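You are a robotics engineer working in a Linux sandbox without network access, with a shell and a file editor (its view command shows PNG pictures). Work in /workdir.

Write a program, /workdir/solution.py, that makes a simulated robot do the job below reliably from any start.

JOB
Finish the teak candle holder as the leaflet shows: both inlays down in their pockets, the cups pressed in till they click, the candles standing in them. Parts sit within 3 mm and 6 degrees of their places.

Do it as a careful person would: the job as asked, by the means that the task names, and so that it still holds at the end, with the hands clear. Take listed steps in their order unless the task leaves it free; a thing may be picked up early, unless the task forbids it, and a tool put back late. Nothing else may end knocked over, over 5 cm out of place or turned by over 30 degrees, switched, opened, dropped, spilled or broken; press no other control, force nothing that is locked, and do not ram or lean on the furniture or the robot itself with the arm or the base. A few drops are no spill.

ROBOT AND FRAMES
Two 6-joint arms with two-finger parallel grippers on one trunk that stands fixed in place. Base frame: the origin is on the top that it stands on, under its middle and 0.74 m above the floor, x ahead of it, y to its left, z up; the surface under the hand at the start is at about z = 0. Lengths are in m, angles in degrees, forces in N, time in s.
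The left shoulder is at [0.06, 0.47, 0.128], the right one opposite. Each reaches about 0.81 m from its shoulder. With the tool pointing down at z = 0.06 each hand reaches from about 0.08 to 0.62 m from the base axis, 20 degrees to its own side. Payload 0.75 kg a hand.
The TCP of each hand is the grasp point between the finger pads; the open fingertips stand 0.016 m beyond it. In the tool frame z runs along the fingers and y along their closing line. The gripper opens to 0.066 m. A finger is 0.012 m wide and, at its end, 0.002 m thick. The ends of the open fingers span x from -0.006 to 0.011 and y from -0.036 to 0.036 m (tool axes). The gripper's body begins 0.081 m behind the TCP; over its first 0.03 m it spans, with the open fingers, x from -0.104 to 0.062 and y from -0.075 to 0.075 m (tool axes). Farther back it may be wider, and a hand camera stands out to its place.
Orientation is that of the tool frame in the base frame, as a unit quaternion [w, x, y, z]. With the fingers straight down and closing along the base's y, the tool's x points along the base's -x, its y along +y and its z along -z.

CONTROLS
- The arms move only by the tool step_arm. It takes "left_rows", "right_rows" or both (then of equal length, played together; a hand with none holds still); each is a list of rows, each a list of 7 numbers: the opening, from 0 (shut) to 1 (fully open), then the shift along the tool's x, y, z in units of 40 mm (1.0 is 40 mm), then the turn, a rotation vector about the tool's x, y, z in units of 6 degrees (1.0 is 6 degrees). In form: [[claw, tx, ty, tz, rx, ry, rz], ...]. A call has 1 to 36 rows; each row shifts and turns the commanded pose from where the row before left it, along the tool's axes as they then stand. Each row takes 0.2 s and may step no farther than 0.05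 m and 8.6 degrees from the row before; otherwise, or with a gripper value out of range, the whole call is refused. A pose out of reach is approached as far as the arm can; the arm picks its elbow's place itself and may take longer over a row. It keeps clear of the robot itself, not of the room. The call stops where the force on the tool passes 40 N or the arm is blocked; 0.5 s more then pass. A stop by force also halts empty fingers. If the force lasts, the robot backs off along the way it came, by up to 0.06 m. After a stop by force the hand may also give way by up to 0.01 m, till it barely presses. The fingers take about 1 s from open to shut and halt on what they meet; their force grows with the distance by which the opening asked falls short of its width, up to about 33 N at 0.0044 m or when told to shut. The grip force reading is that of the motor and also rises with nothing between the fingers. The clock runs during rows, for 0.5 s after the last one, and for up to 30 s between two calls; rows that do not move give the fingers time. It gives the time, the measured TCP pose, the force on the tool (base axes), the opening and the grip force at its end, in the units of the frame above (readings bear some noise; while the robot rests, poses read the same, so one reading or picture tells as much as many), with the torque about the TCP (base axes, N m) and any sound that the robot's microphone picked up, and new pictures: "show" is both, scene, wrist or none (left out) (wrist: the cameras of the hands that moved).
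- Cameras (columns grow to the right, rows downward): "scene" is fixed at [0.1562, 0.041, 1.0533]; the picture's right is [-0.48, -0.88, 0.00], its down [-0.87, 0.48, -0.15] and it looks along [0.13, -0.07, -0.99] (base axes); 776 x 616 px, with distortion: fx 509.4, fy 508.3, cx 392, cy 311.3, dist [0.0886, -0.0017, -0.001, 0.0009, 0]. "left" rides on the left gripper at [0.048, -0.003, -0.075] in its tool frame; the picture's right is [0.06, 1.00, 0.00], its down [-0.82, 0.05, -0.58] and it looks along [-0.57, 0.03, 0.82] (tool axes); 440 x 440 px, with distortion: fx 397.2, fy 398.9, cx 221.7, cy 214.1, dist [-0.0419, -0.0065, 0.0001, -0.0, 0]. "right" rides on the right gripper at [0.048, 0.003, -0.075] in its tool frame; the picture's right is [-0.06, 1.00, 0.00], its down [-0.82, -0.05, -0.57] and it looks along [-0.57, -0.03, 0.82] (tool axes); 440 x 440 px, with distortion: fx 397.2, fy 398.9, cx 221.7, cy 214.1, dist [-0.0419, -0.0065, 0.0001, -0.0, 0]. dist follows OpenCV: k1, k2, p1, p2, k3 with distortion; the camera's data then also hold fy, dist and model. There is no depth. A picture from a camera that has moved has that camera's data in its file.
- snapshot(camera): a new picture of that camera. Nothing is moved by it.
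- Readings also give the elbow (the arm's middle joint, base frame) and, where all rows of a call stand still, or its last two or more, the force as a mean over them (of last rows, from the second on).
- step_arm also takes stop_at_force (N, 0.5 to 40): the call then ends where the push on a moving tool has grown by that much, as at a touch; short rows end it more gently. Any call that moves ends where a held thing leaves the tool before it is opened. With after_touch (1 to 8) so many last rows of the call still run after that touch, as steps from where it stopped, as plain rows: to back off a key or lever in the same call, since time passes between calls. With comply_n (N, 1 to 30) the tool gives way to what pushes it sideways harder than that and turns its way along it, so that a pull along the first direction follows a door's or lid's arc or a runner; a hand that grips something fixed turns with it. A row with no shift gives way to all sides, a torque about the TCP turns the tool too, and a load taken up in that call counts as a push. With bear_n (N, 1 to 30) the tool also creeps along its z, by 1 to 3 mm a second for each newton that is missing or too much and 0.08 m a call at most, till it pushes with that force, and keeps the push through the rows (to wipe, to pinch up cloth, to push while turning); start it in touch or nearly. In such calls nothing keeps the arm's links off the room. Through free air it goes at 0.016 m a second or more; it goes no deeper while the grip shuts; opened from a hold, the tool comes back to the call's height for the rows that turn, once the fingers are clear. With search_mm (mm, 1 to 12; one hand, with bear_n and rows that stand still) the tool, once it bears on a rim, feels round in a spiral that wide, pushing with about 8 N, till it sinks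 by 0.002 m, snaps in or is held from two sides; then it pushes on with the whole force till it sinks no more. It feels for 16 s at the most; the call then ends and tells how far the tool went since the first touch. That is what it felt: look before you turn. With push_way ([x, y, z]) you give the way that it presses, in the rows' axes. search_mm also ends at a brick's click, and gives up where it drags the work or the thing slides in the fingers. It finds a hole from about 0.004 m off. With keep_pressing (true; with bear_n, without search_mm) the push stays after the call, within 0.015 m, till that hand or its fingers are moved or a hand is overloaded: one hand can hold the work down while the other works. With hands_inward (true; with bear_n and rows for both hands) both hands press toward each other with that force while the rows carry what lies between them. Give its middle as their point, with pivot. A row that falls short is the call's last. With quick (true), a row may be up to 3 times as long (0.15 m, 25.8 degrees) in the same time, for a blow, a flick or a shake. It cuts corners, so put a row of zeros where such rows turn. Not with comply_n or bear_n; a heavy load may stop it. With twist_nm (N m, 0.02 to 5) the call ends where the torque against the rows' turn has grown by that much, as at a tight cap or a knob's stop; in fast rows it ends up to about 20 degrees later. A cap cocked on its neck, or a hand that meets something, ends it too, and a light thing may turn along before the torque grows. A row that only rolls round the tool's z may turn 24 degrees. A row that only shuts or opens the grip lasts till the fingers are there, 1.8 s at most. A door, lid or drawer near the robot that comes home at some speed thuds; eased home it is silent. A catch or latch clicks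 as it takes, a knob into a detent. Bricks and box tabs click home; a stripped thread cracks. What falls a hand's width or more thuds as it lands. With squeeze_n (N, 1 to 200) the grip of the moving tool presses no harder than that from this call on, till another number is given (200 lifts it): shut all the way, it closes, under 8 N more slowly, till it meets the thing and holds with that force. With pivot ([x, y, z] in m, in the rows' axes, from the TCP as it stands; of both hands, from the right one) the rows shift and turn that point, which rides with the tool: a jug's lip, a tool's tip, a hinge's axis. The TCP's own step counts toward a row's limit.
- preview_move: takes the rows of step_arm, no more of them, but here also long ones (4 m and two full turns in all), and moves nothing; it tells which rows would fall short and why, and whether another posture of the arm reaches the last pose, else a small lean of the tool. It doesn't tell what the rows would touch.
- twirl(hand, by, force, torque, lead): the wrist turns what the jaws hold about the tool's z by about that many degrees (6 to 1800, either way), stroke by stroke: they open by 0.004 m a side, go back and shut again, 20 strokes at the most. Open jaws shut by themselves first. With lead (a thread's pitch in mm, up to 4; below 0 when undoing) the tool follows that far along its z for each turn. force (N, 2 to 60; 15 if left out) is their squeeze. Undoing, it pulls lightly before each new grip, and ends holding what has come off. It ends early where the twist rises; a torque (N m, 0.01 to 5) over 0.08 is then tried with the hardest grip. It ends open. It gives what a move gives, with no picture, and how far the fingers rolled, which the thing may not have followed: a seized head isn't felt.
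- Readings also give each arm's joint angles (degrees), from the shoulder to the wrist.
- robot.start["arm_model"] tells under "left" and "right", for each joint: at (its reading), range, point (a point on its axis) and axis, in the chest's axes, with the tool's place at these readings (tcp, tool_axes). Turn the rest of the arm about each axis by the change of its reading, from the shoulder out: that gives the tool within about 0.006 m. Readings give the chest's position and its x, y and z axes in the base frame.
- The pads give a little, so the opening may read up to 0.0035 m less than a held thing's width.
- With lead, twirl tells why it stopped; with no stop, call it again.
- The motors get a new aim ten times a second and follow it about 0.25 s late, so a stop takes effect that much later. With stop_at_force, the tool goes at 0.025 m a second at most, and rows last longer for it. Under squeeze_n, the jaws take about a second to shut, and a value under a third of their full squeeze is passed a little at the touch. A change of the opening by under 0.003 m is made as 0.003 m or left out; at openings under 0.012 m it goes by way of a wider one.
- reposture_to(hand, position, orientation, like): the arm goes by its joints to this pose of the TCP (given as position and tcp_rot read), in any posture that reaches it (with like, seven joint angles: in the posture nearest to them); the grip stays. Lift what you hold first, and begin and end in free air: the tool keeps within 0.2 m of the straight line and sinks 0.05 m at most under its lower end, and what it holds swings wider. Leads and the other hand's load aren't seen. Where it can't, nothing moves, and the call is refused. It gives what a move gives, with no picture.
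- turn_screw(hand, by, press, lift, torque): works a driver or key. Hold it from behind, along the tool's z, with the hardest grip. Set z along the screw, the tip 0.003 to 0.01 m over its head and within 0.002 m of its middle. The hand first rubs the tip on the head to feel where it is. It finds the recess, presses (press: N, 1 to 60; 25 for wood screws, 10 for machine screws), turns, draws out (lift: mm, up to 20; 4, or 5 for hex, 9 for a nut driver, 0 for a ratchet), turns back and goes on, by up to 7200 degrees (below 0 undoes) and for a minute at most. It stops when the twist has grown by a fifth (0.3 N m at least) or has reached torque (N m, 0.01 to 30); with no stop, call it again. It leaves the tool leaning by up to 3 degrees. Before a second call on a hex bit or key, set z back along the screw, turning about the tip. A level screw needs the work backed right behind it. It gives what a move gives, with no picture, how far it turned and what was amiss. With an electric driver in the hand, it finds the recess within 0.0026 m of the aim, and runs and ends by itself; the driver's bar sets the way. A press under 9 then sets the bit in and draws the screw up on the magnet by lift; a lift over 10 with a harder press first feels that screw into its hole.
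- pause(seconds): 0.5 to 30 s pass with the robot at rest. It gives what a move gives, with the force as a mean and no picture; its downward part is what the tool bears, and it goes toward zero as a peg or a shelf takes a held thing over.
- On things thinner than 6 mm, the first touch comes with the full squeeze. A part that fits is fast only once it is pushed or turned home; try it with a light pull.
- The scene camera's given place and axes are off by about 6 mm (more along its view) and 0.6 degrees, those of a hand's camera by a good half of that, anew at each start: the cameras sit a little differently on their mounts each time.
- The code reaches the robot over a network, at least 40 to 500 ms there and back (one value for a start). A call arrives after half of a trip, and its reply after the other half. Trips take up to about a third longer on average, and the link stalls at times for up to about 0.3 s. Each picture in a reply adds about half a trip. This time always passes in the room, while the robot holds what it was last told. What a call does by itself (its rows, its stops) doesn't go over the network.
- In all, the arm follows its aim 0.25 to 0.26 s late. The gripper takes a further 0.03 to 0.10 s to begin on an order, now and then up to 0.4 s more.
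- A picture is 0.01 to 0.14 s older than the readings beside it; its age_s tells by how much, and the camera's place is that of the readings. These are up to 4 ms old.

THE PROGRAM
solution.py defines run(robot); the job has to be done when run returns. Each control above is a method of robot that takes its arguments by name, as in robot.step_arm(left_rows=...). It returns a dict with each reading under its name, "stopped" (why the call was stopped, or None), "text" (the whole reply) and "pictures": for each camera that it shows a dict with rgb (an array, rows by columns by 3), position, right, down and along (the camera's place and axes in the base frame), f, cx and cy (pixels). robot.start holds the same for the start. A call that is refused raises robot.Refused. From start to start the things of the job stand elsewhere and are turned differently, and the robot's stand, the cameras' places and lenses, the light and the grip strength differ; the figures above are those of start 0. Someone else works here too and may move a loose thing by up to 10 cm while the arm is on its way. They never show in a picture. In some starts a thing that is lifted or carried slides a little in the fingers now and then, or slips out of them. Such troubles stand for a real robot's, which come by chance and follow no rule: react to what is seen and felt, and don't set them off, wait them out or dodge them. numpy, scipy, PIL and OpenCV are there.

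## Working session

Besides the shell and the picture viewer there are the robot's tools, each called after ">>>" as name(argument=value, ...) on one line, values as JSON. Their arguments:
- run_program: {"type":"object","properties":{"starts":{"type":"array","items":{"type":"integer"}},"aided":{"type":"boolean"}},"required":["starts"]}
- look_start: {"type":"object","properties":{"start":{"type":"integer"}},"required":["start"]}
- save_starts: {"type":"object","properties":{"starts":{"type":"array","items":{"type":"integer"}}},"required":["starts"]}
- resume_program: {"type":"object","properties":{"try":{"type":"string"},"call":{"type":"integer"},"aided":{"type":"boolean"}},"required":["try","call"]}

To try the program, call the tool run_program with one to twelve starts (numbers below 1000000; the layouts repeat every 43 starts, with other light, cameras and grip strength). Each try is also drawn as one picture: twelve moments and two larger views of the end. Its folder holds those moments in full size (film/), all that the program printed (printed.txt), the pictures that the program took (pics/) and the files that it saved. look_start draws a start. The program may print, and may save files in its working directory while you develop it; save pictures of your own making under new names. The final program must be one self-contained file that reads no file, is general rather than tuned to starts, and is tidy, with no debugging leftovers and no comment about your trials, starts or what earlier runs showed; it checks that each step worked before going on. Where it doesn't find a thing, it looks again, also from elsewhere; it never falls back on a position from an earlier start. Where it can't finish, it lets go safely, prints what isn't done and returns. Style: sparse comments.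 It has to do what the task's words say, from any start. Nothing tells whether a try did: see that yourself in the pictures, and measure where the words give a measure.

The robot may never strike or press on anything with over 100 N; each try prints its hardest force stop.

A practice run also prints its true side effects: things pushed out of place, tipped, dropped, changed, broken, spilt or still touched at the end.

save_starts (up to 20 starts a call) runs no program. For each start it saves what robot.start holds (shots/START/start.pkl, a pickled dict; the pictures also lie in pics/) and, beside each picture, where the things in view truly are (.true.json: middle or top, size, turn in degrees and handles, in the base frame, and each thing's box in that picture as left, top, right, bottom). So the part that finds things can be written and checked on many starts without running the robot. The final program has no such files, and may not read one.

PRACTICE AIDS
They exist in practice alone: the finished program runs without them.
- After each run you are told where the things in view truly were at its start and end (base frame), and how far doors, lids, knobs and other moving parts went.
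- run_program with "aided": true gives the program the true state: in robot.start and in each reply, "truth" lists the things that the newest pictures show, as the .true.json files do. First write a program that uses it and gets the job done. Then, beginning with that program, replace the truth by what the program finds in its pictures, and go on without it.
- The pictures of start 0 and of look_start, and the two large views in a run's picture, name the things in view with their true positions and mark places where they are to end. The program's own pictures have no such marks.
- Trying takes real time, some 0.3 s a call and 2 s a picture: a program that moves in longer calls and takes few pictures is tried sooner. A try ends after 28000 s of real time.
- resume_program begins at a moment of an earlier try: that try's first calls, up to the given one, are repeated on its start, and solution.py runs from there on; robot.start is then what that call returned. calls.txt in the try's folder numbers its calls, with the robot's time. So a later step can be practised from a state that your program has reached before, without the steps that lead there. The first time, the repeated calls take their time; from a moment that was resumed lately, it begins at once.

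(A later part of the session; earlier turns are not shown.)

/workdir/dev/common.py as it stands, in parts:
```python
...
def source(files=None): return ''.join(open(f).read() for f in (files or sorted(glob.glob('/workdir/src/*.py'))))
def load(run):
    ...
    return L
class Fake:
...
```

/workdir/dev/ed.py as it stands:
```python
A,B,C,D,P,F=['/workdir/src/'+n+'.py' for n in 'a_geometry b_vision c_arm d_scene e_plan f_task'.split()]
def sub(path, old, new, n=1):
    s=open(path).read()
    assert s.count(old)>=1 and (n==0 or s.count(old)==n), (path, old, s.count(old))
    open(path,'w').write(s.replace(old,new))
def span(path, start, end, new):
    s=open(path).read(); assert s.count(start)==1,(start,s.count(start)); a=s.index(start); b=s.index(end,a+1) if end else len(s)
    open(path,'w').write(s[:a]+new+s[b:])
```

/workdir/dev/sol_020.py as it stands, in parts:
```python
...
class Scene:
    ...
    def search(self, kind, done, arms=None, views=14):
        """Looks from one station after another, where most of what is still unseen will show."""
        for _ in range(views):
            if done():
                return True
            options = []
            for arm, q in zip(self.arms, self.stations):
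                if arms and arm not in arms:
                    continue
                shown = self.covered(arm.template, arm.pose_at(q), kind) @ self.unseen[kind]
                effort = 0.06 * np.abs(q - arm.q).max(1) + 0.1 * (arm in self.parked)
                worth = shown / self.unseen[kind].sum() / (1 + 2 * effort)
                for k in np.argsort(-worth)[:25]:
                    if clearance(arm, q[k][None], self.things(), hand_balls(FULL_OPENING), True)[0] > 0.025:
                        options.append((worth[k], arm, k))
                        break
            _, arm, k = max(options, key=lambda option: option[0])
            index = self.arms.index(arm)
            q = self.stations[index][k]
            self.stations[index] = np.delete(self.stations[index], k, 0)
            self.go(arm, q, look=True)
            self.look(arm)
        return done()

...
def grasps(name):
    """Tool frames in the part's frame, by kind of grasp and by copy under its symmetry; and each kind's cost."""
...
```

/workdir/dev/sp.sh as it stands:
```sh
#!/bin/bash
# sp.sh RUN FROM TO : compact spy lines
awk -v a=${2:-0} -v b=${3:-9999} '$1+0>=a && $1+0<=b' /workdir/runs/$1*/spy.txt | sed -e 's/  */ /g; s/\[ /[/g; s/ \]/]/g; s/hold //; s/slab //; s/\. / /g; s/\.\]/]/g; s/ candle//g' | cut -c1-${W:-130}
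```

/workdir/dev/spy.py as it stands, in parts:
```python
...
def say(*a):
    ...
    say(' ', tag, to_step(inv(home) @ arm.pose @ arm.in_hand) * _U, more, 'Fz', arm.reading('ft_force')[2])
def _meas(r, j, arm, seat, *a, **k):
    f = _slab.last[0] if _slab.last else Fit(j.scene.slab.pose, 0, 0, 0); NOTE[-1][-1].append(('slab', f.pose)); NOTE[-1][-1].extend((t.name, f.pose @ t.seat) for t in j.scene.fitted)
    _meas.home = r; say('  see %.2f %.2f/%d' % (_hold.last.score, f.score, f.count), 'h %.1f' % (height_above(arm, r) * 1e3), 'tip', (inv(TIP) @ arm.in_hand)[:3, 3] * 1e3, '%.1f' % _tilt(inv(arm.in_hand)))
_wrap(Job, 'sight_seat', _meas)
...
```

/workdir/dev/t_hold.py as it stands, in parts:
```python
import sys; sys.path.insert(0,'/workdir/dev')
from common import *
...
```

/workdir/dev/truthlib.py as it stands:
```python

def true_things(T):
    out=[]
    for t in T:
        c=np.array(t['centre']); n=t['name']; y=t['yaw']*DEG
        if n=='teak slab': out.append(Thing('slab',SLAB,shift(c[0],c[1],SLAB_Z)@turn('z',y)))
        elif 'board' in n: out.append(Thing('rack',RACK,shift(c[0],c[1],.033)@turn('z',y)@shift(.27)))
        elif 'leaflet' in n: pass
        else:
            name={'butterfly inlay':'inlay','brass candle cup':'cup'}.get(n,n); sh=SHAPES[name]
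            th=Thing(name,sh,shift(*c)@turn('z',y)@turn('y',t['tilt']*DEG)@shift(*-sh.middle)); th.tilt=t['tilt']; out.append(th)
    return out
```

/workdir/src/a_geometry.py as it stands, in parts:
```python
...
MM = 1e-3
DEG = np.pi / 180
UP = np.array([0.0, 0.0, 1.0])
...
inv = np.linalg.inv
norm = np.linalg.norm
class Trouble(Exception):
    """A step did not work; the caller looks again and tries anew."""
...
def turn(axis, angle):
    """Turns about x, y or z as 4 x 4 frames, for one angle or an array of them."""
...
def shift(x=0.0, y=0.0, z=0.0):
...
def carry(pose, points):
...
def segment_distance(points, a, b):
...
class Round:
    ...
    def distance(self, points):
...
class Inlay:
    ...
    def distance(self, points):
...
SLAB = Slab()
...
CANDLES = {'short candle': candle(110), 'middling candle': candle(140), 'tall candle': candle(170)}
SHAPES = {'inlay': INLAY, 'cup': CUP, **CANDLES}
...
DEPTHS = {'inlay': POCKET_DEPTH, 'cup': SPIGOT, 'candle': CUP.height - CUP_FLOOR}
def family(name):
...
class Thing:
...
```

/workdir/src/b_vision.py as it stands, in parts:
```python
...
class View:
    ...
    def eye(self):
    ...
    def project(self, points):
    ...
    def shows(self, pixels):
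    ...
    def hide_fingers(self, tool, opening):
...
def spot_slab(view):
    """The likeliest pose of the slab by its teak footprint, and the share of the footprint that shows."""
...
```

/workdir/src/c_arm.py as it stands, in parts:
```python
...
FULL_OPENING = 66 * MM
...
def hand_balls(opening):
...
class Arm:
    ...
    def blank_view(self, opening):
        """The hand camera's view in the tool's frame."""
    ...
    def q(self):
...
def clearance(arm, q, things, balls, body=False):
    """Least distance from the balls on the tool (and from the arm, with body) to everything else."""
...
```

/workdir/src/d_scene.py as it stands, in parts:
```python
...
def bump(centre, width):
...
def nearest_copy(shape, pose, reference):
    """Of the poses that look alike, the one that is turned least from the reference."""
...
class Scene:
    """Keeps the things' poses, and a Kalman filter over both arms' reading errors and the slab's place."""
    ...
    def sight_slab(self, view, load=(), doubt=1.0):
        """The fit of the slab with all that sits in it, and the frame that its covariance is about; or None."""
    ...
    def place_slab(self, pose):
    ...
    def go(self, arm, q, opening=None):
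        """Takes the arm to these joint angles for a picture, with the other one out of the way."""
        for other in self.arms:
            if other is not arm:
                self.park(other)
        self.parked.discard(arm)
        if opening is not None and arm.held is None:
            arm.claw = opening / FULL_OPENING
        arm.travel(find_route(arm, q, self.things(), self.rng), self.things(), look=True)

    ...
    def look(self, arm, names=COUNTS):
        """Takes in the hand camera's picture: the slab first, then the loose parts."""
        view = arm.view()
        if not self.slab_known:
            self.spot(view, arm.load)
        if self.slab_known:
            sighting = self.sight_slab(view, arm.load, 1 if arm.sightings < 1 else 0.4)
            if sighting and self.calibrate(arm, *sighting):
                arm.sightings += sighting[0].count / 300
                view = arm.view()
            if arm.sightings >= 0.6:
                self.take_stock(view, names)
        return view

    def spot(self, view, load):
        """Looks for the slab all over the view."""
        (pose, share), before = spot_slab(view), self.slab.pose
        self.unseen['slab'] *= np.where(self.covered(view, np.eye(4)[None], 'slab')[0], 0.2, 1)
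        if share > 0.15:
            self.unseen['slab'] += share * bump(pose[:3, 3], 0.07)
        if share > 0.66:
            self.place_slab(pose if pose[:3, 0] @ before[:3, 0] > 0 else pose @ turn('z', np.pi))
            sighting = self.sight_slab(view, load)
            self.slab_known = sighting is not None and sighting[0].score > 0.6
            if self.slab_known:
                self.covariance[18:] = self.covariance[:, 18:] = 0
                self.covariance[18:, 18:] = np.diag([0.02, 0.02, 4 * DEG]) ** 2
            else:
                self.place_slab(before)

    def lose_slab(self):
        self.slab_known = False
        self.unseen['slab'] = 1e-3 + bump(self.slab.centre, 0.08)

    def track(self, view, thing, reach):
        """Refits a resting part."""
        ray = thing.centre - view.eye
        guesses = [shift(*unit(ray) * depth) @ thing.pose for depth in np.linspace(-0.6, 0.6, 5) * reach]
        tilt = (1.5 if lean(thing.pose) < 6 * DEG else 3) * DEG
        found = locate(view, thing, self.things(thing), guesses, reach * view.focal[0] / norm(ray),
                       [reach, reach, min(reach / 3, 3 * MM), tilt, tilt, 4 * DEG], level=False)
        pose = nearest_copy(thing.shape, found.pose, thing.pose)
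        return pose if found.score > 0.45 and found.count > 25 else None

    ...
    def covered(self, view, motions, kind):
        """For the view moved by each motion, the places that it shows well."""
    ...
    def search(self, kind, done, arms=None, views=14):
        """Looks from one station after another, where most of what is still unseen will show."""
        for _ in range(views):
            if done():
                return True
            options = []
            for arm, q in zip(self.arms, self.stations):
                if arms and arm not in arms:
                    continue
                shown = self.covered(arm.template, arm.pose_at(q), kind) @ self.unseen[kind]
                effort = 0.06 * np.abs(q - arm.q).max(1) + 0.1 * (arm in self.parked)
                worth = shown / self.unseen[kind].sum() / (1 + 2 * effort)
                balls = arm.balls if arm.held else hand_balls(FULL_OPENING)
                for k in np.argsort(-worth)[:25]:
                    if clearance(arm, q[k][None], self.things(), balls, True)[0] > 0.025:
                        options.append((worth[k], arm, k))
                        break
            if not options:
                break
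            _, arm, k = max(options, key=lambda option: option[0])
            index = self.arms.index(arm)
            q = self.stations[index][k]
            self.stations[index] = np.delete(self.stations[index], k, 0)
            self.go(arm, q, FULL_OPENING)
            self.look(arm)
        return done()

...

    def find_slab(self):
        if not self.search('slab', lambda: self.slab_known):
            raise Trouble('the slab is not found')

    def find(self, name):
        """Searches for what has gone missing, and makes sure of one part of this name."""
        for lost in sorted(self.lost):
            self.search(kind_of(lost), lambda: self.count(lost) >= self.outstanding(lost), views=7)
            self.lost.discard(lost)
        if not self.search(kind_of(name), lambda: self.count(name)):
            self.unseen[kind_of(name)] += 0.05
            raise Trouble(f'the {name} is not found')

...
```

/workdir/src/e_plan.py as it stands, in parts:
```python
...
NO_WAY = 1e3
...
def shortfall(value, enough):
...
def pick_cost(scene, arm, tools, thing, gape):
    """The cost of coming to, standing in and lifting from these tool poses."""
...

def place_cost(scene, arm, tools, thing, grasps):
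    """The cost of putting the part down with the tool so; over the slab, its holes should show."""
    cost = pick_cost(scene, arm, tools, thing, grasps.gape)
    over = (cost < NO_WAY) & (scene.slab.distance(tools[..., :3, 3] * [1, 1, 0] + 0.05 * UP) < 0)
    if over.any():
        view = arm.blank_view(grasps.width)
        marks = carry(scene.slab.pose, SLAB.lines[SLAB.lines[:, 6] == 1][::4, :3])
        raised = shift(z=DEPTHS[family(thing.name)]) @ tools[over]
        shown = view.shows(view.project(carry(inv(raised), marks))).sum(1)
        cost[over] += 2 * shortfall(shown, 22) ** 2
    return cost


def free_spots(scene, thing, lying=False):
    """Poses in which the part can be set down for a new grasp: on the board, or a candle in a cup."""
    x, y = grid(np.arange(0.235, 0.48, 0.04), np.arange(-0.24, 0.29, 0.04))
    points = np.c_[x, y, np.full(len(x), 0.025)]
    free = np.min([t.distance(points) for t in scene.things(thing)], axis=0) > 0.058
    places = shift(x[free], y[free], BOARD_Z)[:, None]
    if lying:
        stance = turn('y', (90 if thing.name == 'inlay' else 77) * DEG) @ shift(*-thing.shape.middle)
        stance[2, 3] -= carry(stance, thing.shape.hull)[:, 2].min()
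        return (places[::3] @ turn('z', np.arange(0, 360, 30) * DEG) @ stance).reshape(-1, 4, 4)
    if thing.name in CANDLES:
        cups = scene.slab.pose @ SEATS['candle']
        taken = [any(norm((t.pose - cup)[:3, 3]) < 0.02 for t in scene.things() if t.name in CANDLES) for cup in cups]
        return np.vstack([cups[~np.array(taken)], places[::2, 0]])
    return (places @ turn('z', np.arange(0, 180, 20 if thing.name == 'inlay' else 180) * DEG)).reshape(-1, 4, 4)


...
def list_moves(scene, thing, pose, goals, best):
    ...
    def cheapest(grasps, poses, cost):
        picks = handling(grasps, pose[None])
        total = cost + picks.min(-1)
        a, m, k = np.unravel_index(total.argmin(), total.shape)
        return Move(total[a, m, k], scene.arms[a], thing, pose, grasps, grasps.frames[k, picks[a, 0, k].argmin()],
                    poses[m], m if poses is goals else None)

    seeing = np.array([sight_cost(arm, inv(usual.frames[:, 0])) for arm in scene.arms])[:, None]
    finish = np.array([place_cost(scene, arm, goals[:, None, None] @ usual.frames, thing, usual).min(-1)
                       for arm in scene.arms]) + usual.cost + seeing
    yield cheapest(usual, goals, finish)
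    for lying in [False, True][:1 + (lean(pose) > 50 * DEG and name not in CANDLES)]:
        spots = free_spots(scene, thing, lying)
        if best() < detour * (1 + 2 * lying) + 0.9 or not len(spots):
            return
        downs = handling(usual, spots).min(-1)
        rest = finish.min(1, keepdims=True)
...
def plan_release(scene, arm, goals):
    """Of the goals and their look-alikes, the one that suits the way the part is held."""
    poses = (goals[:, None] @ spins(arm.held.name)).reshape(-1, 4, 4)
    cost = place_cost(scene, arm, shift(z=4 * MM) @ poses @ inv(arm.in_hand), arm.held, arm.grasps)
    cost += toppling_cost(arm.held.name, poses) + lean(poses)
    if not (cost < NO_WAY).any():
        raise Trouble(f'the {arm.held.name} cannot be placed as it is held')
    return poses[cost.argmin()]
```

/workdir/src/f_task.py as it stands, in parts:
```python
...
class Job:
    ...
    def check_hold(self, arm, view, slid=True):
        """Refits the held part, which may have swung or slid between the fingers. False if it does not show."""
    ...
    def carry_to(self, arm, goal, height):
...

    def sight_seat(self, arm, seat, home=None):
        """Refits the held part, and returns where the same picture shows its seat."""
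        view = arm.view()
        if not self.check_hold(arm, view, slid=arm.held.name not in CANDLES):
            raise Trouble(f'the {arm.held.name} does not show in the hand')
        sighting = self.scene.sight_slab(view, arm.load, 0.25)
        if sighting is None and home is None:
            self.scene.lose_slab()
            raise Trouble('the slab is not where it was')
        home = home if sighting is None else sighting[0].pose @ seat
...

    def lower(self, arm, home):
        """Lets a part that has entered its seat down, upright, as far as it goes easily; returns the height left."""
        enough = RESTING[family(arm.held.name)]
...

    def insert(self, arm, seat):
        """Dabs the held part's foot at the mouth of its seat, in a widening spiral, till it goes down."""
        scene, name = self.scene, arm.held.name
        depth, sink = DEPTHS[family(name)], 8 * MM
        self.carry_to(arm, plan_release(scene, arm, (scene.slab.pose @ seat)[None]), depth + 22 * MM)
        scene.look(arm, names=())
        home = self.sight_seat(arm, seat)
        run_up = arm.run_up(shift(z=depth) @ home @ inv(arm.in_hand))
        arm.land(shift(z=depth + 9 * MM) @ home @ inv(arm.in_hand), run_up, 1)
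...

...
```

View /workdir/pics/z.png

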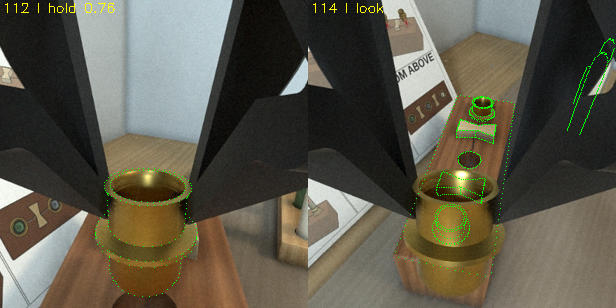

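```bash
cd /workdir; cat > /tmp/e.py <<'E'
import sys; sys.path.insert(0,'/workdir/dev')
from ed import *
span(P,"def place_cost(","def free_spots(",'''def place_cost(scene, arm, poses, frames, thing, grasps):
    """The cost of putting the part into these poses with the tool in these frames of it.

    Over the slab, its holes and pockets should show past the fingers and the part.
    """
    tools = poses @ frames
    cost = pick_cost(scene, arm, tools, thing, grasps.gape)
    over = (cost < NO_WAY) & (scene.slab.distance(tools[..., :3, 3] * [1, 1, 0] + 0.05 * UP) < 0)
    if over.any():
        view, rise = arm.blank_view(grasps.width), shift(z=DEPTHS[family(thing.name)] + 12 * MM)
        back = inv(rise @ tools[over])
        marks = carry(back, carry(scene.slab.pose, SLAB.lines[SLAB.lines[:, 6] == 1][::4, :3]))
        shown = view.shows(view.project(marks))
        in_hand = inv(np.broadcast_to(frames, tools.shape)[over])
        for *centre, radius in thing.shape.balls:
            shown &= segment_distance(carry(in_hand, np.array([centre])), marks, view.eye) > radius + 3 * MM
        cost[over] += 4 * shortfall(shown.sum(1), 20) ** 2
    return cost


''')
sub(P,"place_cost(scene, arm, goals[:, None, None] @ usual.frames, thing, usual)","place_cost(scene, arm, goals[:, None, None], usual.frames, thing, usual)")
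sub(P,"shift(z=4 * MM) @ poses @ inv(arm.in_hand), arm.held, arm.grasps)","shift(z=4 * MM) @ poses, inv(arm.in_hand), arm.held, arm.grasps)")
span(D,"    def spot(self, view, load):","    def lose_slab(",'''    def spot(self, view):
        """Looks for the slab all over the view. The parts in it hide some of its footprint."""
        (pose, share), before = spot_slab(view), self.slab.pose
        self.unseen['slab'] *= np.where(self.covered(view, np.eye(4)[None], 'slab')[0], 0.2, 1)
        if share > 0.15:
            self.unseen['slab'] += share * bump(pose[:3, 3], 0.07)
        pose = pose if pose[:3, 0] @ before[:3, 0] > 0 else pose @ turn('z', np.pi)
        for guess in [before] + [pose] * int(share > 0.66 - 0.07 * len(self.fitted)):
            self.place_slab(guess)
            sighting = self.sight_slab(view)
            if sighting and sighting[0].score > 0.6 and sighting[0].count > 120:
                self.slab_known = True
                self.covariance[18:] = self.covariance[:, 18:] = 0
                self.covariance[18:, 18:] = np.diag([0.02, 0.02, 4 * DEG]) ** 2
                return
        self.place_slab(before)

''')
sub(D,"self.spot(view, arm.load)","self.spot(view)")
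span(D,"    def lose_slab(","    def track(","")
span(D,"    def find_slab(self):","    def find(self, name):",'''    def find_slab(self, anew=False):
        if anew:
            self.slab_known = False
            self.unseen['slab'] = 1e-3 + bump(self.slab.centre, 0.08)
        if not self.search('slab', lambda: self.slab_known, [arm for arm in self.arms if arm.held is None]):
            raise Trouble('the slab is not found')

''')
sub(D,"if clearance(arm, q[k][None], self.things(), balls, True)[0] > 0.025:","if clearance(arm, q[k][None], self.things(), hand_balls(FULL_OPENING), True)[0] > 0.025:")
sub(D,"                balls = arm.balls if arm.held else hand_balls(FULL_OPENING)\n","")
sub(D,"        if opening is not None and arm.held is None:\n","        if opening is not None:\n")
span(F,"    def sight_seat(","    def lower(",'''    def sight_seat(self, arm, seat, fallback=None):
        """Refits the held part, and returns where the same picture shows its seat."""
        view = arm.view()
        if not self.check_hold(arm, view, slid=arm.held.name not in CANDLES):
            raise Trouble(f'the {arm.held.name} does not show in the hand')
        sighting = self.scene.sight_slab(view, arm.load, 0.25)
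        home = sighting[0].pose @ seat if sighting else fallback
        return None if home is None else nearest_copy(arm.held.shape, home, arm.load[0].pose)

    def hover(self, arm, seat):
        """Brings the held part over its seat. If the slab does not show there, the other hand looks for it."""
        scene = self.scene
        for sure in (False, True):
            goal = plan_release(scene, arm, (scene.slab.pose @ seat)[None])
            self.carry_to(arm, goal, DEPTHS[family(arm.held.name)] + 22 * MM)
            scene.look(arm, names=())
            home = self.sight_seat(arm, seat, scene.slab.pose @ seat if sure else None)
            if home is not None:
                return home
            scene.find_slab(anew=True)

''')
sub(F,"""        scene, name = self.scene, arm.held.name
        depth, sink = DEPTHS[family(name)], 8 * MM
        self.carry_to(arm, plan_release(scene, arm, (scene.slab.pose @ seat)[None]), depth + 22 * MM)
        scene.look(arm, names=())
        home = self.sight_seat(arm, seat)
""","""        name, home = arm.held.name, self.hover(arm, seat)
        depth, sink = DEPTHS[family(name)], 8 * MM
""")
sub('/workdir/dev/spy.py',"def _meas(r, j, arm, seat, *a, **k):\n","def _meas(r, j, arm, seat, *a, **k):\n    if r is None: return say('NO SLAB')\n")
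E
python3 /tmp/e.py; cat > dev/t_refind.py <<'E'
import sys; sys.path.insert(0,'/workdir/dev')
from common import *
exec(source())
for run,a,b in (('021_start95',113,150),('021_start89',132,165)):
    L=load(run); N=pickle.load(open(glob.glob(f'/workdir/runs/{run}*')[0]+'/note.pkl','rb')); out=[]
    for call,tag,side,pose,mount,opening,things in N:
        if tag!='look' or not a<=call<=b or opening<.05: continue
        res=''
        for off in (np.eye(4),shift(.06,.05)@turn('z',.02)):
            sc=Scene(Fake(L[0][2])); slab=things[0][1]; sc.place_slab(slab)
            for n,p in things[1:]:
                if n in SHAPES and p[2,3]>.05:
                    t=Thing(n,SHAPES[n],p); t.seat=inv(slab)@p; sc.fitted.append(t)
            sc.place_slab(off@slab)
            v=View(L[call][2]['pictures'][side],pose@mount); v.hide_fingers(pose,opening); sc.spot(v)
            res+=' %s'%('%.0f'%(norm((sc.slab.pose-slab)[:3,3])*1e3) if sc.slab_known else '-')
        out.append('%d s%.2f%s'%(call,spot_slab(v)[1],res))
        if len(out)>9: break
    print(run,' | '.join(out))
E
python3 dev/t_refind.py; python3 dev/t_plan.py 3 9 10 0 20 2
```

```text
021_start95 122 s0.19 0 - | 123 s0.25 0 - | 124 s0.27 0 - | 125 s0.16 0 - | 126 s0.22 0 - | 127 s0.23 0 - | 128 s0.15 0 - | 130 s0.14 0 - | 131 s0.25 0 - | 132 s0.25 0 -
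021_start89 139 s0.41 0 - | 140 s0.33 0 - | 141 s0.30 0 - | 142 s0.26 0 - | 143 s0.22 0 - | 144 s0.38 0 - | 145 s0.29 0 - | 146 s0.24 0 - | 147 s0.00 0 - | 149 s0.16 0 -
 3 | L+20:0.8 L-90>47>5.4 L-40:2.9 | R+10:0.1 L+10:0.1 L-50>26>3.2 R+10:0.3 | R-7:2.1 | R+0:0.4 | R+0:0.8  15s
 9 | L+25:1.0 L+5>47>2.3 R+10:0.5 | R+10:0.2 L+15:0.3 L+0>26>2.0 R+10:0.3 | R-45:4.2 | R-52:3.0 | R-60:2.7  9s
10 | R+20:0.6 L+30:1.5 | L+15:0.4 L+5>26>1.8 R+5:0.2 L+0>26>2.1 R+15:0.3 | R-52:3.7 | R-52:2.5 | R-7:1.7  11s
 0 | L+10:0.5 L+0>47>2.3 R+20:0.7 | R+0:0.1 L+5:0.1 R+20:1.1 | R-15:3.4 | R+0:0.1 | R+0:0.1  5s
20 | L+15:0.7 L-40:2.0 | L+5:0.2 L+15:0.4 L+50>26>3.0 R+10:0.2 | R-60:5.0 | R-52:3.0 | R-52:2.7  12s
 2 | L+15:0.6 R-10:1.0 | L+5:0.1 L+25:1.1 L-50>26>2.9 R+10:0.2 | R-45:3.5 | R+0:0.3 | R+0:0.4  7s
```

```bash
cd /workdir; for s in 89 108 126 120 94 128 96; do echo "== $s"; W=110 dev/sp.sh 021_start$s 0 300 | grep -E "TROUBLE|HOLD|TEXT|SURPRISE|False|lose" | grep -v "not found" | head -6; done; W=110 dev/sp.sh 021_start94 0 300 | grep -B4 -A3 "no clear"
```

```text
== 89
 91 TROUBLE send the right arm was stopped: stopped in row 4 (right hand): the held thing left the tool; the c
 91 lose cup [199 68.9 170.4]
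131 TROUBLE sight_seat the is not where it was
== 108
171 seated middling False
== 126
175 seated short False
== 120
 55 lose cup [431.5 -81.1 27.1]
 55 TROUBLE inspect the cup is not where it was
167 seated short False
== 94
 40 lose inlay [321.8 425.4 11.6]
 40 TROUBLE inspect the inlay is not where it was
161 TROUBLE insert no clear way for the right arm
222 seated short False
== 128
 46 lose cup [437.2 252.2 28.6]
 46 TROUBLE inspect the cup is not where it was
175 seated middling False
== 96
208 seated short False
155 inspect short [369.9 -281.7 60.8] lean 0
155 plan short [369.9 -281.7 60.8] lean 0 right tilt -60 final 0 cost 3.5
156 inspect short [367.5 -285.6 62.7] lean 1
161 picked open 19.9 F 33.4 off [-1.6 -0.1 1.4 0.5 0.7 -0.2]
161 TROUBLE insert no clear way for the right arm
164 see 0.77 0.88/547 h 44.2 tip [-58.8 0 27.5] -61.0
165 see 0.78 0.89/550 h 36.6 tip [-58.8 0 27.5] -61.0
166 peck [-0.6 0.3 26.7 0.1 0.1 0.7] Fz 3.5
```

```bash
cd /workdir && python3 dev/build.py spy shim && wc -l solution.py src/*.py && cat dev/build.py
```

```text
1987 lines
  1987 solution.py
   268 src/a_geometry.py
   399 src/b_vision.py
   323 src/c_arm.py
   387 src/d_scene.py
   202 src/e_plan.py
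   320 src/f_task.py
  3886 total
import sys,glob
args=sys.argv[1:]
files=sorted(glob.glob('/workdir/src/*.py'))
s=''.join(open(f).read() for f in files)
for a in args: s+=open(a if '/' in a else f'/workdir/dev/{a}.py').read()
open('/workdir/solution.py','w').write(s); compile(s,'solution.py','exec'); print(len(s.splitlines()),'lines')
```

```bash
cd /workdir && cat src/f_task.py
```

```text
# ---------------------------------------------------------------- the job

# Heights over the seat at which a part needs no more lowering, and from which it is sure to go home.
RESTING = {'inlay': 1 * MM, 'cup': 2.5 * MM, 'candle': 5.5 * MM}
ENTERED = {'inlay': 2.5 * MM, 'cup': 4 * MM, 'candle': 18 * MM}


def angle_between(a, b):
    return norm(to_step(inv(a) @ b)[3:])


def grips(arm):
    return abs(arm.opening - arm.grasps.width) < 4 * MM


def squared(in_hand):
    """The inlay's pose in the hand once the pads have turned its nearest axis into their closing line."""
    axis = in_hand[:3, np.abs(in_hand[1, :3]).argmax()]
    return about(TIP[:3, 3], to_frame(np.r_[0, 0, 0, np.cross(axis, [0, np.sign(axis[1]), 0])])) @ in_hand


def height_above(arm, home):
    return (inv(home) @ arm.pose @ arm.in_hand)[2, 3]


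class Job:
    def __init__(self, robot):
        self.scene = Scene(robot)

    # ---- picking up

    def inspect(self, arm, thing, afresh=False):
        """Finds the part again where it was; afresh, in whichever way it rests."""
        scene, before = self.scene, thing.pose
        view = scene.look(arm, COUNTS if afresh else ())
        pose = scene.track(view, thing, 0.014) if thing.name in CANDLES or not afresh else None
        if pose is None and afresh:
            lying = thing.name in CANDLES and lean(before) > 45 * DEG
            found, merit = identify(view, thing.name, thing.ground, scene.things(thing), lying, thing.name in CANDLES)
            pose = found.pose if found and merit > 0.3 else None
        if pose is None or thing not in scene.loose:
            scene.lose(thing)
            raise Trouble(f'the {thing.name} is not where it was')
        thing.pose, thing.rank = nearest_copy(thing.shape, pose, before), 1.0

    def examine(self, thing, arms, near=None):
        arm = self.scene.peer(thing.centre, arms, near, 0.19 + thing.shape.span, [thing])
        self.inspect(arm, thing, afresh=True)
        thing.pose = canonical(thing)

    def approach(self, name, goals):
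        """Plans the next move and brings the hand over its part."""
        scene = self.scene
        scene.find(name)
        for thing in [t for t in scene.loose if family(t.name) == family(name)]:
            if thing in scene.loose and thing.rank < 1 and (name in CANDLES or lean(thing.pose) > 10 * DEG):
                self.examine(thing, scene.arms)
        move = plan_move(scene, [t for t in scene.loose if t.name == name], goals)
        arm, thing = move.arm, move.thing
        self.examine(thing, [arm], arm.joints_for(move.pose @ move.tool))
        for _ in range(3):
            move = plan_move(scene, [thing], goals)
            arm, thing.pose = move.arm, move.pose
            arm.grasps = move.grasps
            scene.go(arm, arm.joints_for(thing.pose @ move.tool @ shift(z=-HOVER)), move.grasps.gape)
            self.inspect(arm, thing)
            cost = pick_cost(scene, arm, (thing.pose @ move.tool)[None], thing, move.grasps.gape)[0]
            if angle_between(move.pose, thing.pose) < 12 * DEG and cost < NO_WAY:
                return move
            thing.pose = canonical(thing)
        raise Trouble(f'no steady view of the {name}')

    def pick(self, move):
        arm, thing, scene = move.arm, move.thing, self.scene
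        arm.glide(thing.pose @ move.tool @ shift(z=-20 * MM), look=True)
        run_up = arm.run_up(thing.pose @ move.tool)
        for attempt in range(5):
            pose = scene.track(arm.view(), thing, 6 * MM)
            if pose is None:
                self.let_go(arm)
                raise Trouble(f'lost sight of the {thing.name}')
            thing.pose = pose
            miss = to_step(inv(pose @ move.tool) @ arm.pose)
            if attempt == 4 or (np.abs(miss[:3]) < np.array([1.3, 1.5, 1.2]) * MM).all():
                break
            arm.land(pose @ move.tool, run_up, 0.6 if attempt else 1)
        arm.grip(0)
        arm.grip(0)
        if not grips(arm):
            self.let_go(arm)
            raise Trouble(f'the grasp of the {thing.name} failed')
        scene.loose.remove(thing)
        arm.held, arm.in_hand, thing.seat = thing, inv(arm.pose) @ thing.pose, None
        if thing.shape is INLAY:
            arm.in_hand = squared(arm.in_hand)
        arm.in_hand[1, 3] -= carry(arm.in_hand, (move.tool @ TIP)[:3, 3])[1]
        arm.glide(shift(z=lift_of(thing.name)) @ arm.pose, pace=0.01, look=True)
        self.check_hold(arm, arm.view())

    def check_hold(self, arm, view, slid=True):
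        """Refits the held part, which may have swung or slid between the fingers. False if it does not show."""
        part, others = arm.load[0], self.scene.things()
        if not grips(arm):
            raise Trouble(f'the {part.name} has slipped from the fingers')
        pinch = arm.pose @ TIP
        spread = np.r_[np.array([3, 1, 2] if slid else [0.05, 0.5, 0.05]) * MM, np.array([2, 4, 2]) * DEG]
        reach = 0.004 * view.focal[0] / norm(part.centre - view.eye)
        found = locate(view, part, others, [part.pose], reach, spread, False, pinch)
        if found.score < 0.55:
            swings, drops = grid(np.arange(-30, 31, 5) * DEG, np.array([-4, 0, 4, 8]) * MM)
            guesses = shift(z=-drops) @ pinch @ turn('y', swings) @ inv(pinch) @ part.pose
            wider = locate(view, part, others, guesses, 2 * reach, spread, False, pinch, tries=6, loose=True)
            found = max(found, wider, key=explained)
        if found.score > 0.35:
            arm.in_hand = inv(arm.pose) @ nearest_copy(part.shape, found.pose, part.pose)
        return found.score > 0.35

    def let_go(self, arm):
        arm.grip(arm.grasps.gape)
        arm.grip(arm.grasps.gape)
        arm.held = None
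        arm.glide(arm.pose @ shift(z=-HOVER), look=True)

    # ---- putting down

    def carry_to(self, arm, goal, height):
        self.scene.go(arm, arm.joints_for(shift(z=height) @ goal @ inv(arm.in_hand)))
        self.check_hold(arm, arm.view())

    def set_down(self, arm, spots):
        thing, slab = arm.held, self.scene.slab
        goal = plan_release(self.scene, arm, spots)
        if goal[2, 3] > SLAB_Z / 2:
            seat = min(SEATS['candle'], key=lambda seat: norm((slab.pose @ seat - goal)[:3, 3]))
            self.insert(arm, seat)
            thing.seat, goal = seat, slab.pose @ seat
        else:
            self.carry_to(arm, goal, 25 * MM)
            arm.glide(shift(z=5 * MM) @ goal @ inv(arm.in_hand), pace=0.008)
            arm.glide(shift(z=-2.5 * MM) @ goal @ inv(arm.in_hand), pace=0.003, free=False)
        thing.pose = goal
        self.scene.loose.append(thing)
        self.let_go(arm)

    def sight_seat(self, arm, seat, fallback=None):
        """Refits the held part, and returns where the same picture shows its seat."""
        view = arm.view()
        if not self.check_hold(arm, view, slid=arm.held.name not in CANDLES):
            raise Trouble(f'the {arm.held.name} does not show in the hand')
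        sighting = self.scene.sight_slab(view, arm.load, 0.25)
        home = sighting[0].pose @ seat if sighting else fallback
        return None if home is None else nearest_copy(arm.held.shape, home, arm.load[0].pose)

    def hover(self, arm, seat):
        """Brings the held part over its seat. If the slab does not show there, the other hand looks for it."""
        scene = self.scene
        for sure in (False, True):
            goal = plan_release(scene, arm, (scene.slab.pose @ seat)[None])
            self.carry_to(arm, goal, DEPTHS[family(arm.held.name)] + 22 * MM)
            scene.look(arm, names=())
            home = self.sight_seat(arm, seat, scene.slab.pose @ seat if sure else None)
            if home is not None:
                return home
            scene.find_slab(anew=True)

    def lower(self, arm, home):
        """Lets a part that has entered its seat down, upright, as far as it goes easily; returns the height left."""
        enough = RESTING[family(arm.held.name)]
        x, y, height = (inv(home) @ arm.pose @ arm.in_hand)[:3, 3]
        seated = home @ shift(x, y) @ inv(arm.in_hand)
        for _ in range(6):
            arm.glide(shift(z=max(height - 9 * MM, enough - 4 * MM)) @ seated, pace=0.003, free=False)
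            before, height = height, height_above(arm, home)
            if height < enough or before - height < 0.7 * MM:
                break
            arm.learn(shift(z=height) @ seated, 0.5)
        return height

    def insert(self, arm, seat):
        """Dabs the held part's foot at the mouth of its seat, in a widening spiral, till it goes down."""
        name, home = arm.held.name, self.hover(arm, seat)
        depth, sink = DEPTHS[family(name)], 8 * MM
        run_up = arm.run_up(shift(z=depth) @ home @ inv(arm.in_hand))
        arm.land(shift(z=depth + 9 * MM) @ home @ inv(arm.in_hand), run_up, 1)
        for attempt in range(18):
            home = self.sight_seat(arm, seat, home)
            aside = 0.5 * MM * np.sqrt(max(0, attempt - 2)) * np.array([np.cos(2.4 * attempt), np.sin(2.4 * attempt)])
            arm.land(shift(*aside, depth + 3 * MM) @ home @ inv(arm.in_hand), run_up, 0.6, sink)
            if height_above(arm, home) < depth - 2.5 * MM:
                if self.lower(arm, home) < ENTERED[family(name)]:
                    return
                sink = 12 * MM
            arm.glide(shift(z=depth + 12 * MM - height_above(arm, home)) @ arm.pose, 0.008, look=True, free=False)
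        raise Trouble(f'the {name} does not go in')

    def shows_seated(self, arm, thing):
        view = self.scene.look(arm, names=())
        sighting = self.scene.sight_slab(view, doubt=0.25)
        home = (sighting[0].pose if sighting else self.scene.slab.pose) @ thing.seat
        found = locate(view, Thing(thing.name, thing.shape, home), self.scene.things(thing), [home],
                       0.004 * view.focal[0] / norm(thing.centre - view.eye), [2 * MM] * 3 + [2 * DEG] * 3, False)
        miss = to_step(inv(home) @ nearest_copy(thing.shape, found.pose, home))
        return found.score > 0.45 and found.count > 25 and norm(miss[:3]) < 3.5 * MM and norm(miss[3:]) < 5 * DEG

    def confirm(self, arm, thing):
        """Makes sure that a fitted part sits in its seat; if it does not, it counts as loose again."""
        scene = self.scene
        latched = scene.latched(thing.seat)
        seated = self.shows_seated(arm, thing) or (thing.name == 'cup' and latched) or any(
            self.shows_seated(scene.peer(thing.centre, scene.arms, None, distance + thing.shape.span, [thing]), thing)
            for distance in (0.19, 0.24))
        if not seated or not (latched or thing.name == 'inlay'):
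            scene.fitted.remove(thing)
            scene.loose.append(thing)
            thing.seat, thing.rank = thing.seat if seated else None, 0.0
            raise Trouble(f'the {thing.name} does not sit right')

    def fit_in(self, arm, seat):
        """Inserts the held part. A cup that has come unclicked is pressed home again through its candle."""
        scene, thing = self.scene, arm.held
        try:
            self.insert(arm, seat)
        except Trouble:
            if grips(arm) or norm(carry(inv(scene.slab.pose @ seat), arm.load[0].centre)[:2]) > 0.01:
                raise
        scene.doubt_slab()
        if thing.name != 'inlay' and grips(arm) and not scene.latched(seat):
            with suppress(Trouble):
                arm.press(lambda: scene.latched(seat))
        thing.seat, thing.pose = seat, scene.slab.pose @ seat
        scene.fitted.append(thing)
        self.let_go(arm)
        self.confirm(arm, thing)

    # ---- the course of the work

    def recover(self):
        """Leaves both hands empty, with the slab's place known."""
        scene = self.scene
        for arm in scene.arms:
            if arm.held is not None and grips(arm):
                arm.glide(shift(z=lift_of(arm.held.name)) @ arm.pose, pace=0.008)
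            elif arm.held is not None:
                scene.lose(arm.load[0])
                self.let_go(arm)
        scene.find_slab()
        for arm in scene.arms:
            if arm.held is not None:
                ways = (False,) if arm.held.name in CANDLES else (False, True)
                self.set_down(arm, np.vstack([free_spots(scene, arm.held, lying) for lying in ways]))

    def free_seats(self, name):
        if name in CANDLES:
            return SEATS['candle'][[list(CANDLES).index(name)]]
        taken = [t.seat[0, 3] for t in self.scene.fitted if t.name == name]
        return np.array([seat for seat in SEATS[name] if seat[0, 3] not in taken])

    def next_part(self, failures):
        """Inlays, cups, then the candles from the far end; one that gives trouble lets the others go first."""
        scene = self.scene
        names = [name for name in ('inlay', 'cup', *CANDLES) if scene.outstanding(name)]
        if not names or names[0] not in CANDLES:
            return names[0] if names else None
        shoulder = carry(inv(scene.slab.pose), scene.arms[1].shoulder)
        return min(names, key=lambda n: failures[n] // 3 - norm(self.free_seats(n)[0, :3, 3] - shoulder))

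    def advance(self, name):
        """One move of a part of this name: into a seat, or to a spot for a new grasp."""
        seats = self.free_seats(name)
        move = self.approach(name, self.scene.slab.pose @ seats)
        self.pick(move)
        if move.final is None:
            self.set_down(move.arm, move.goal[None])
        else:
            self.fit_in(move.arm, seats[move.final])

    def work(self):
        scene, failures = self.scene, Counter()
        for _ in range(60):
            name = self.next_part(failures)
            try:
                if scene.rack is None:
                    scene.survey()
                self.recover()
                if name is None:
                    for candle in [t for t in scene.fitted[::-1] if t.name in CANDLES]:
                        self.confirm(scene.arms[1], candle)
                    return
                self.advance(name)
            except Trouble as trouble:
                print(f'Setback: {trouble}')
                failures[name] += 1
                if failures[name] == 9:
                    return

    def leave(self):
        """Puts down what is still held, takes the hands clear and tells what is left."""
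        scene = self.scene
        if any(arm.held for arm in scene.arms):
            with suppress(Trouble):
                self.recover()
        for arm in scene.arms:
            for part in arm.load:
                floor = SLAB_Z if scene.slab.distance(part.centre * [1, 1, 0] + 0.05 * UP) < 0 else BOARD_Z
                with suppress(Trouble):
                    arm.glide(shift(z=floor - carry(part.pose, part.shape.hull)[:, 2].min()) @ arm.pose, pace=0.006)
                with suppress(Trouble):
                    self.let_go(arm)
            with suppress(Trouble):
                scene.park(arm)
        left = [f'{scene.outstanding(name)} x {name}' for name in reversed(COUNTS) if scene.outstanding(name)]
        print('Not in place: ' + ', '.join(left) if left else 'The candle holder is finished.')


def run(robot):
    job = Job(robot)
    job.work()
    job.leave()
```

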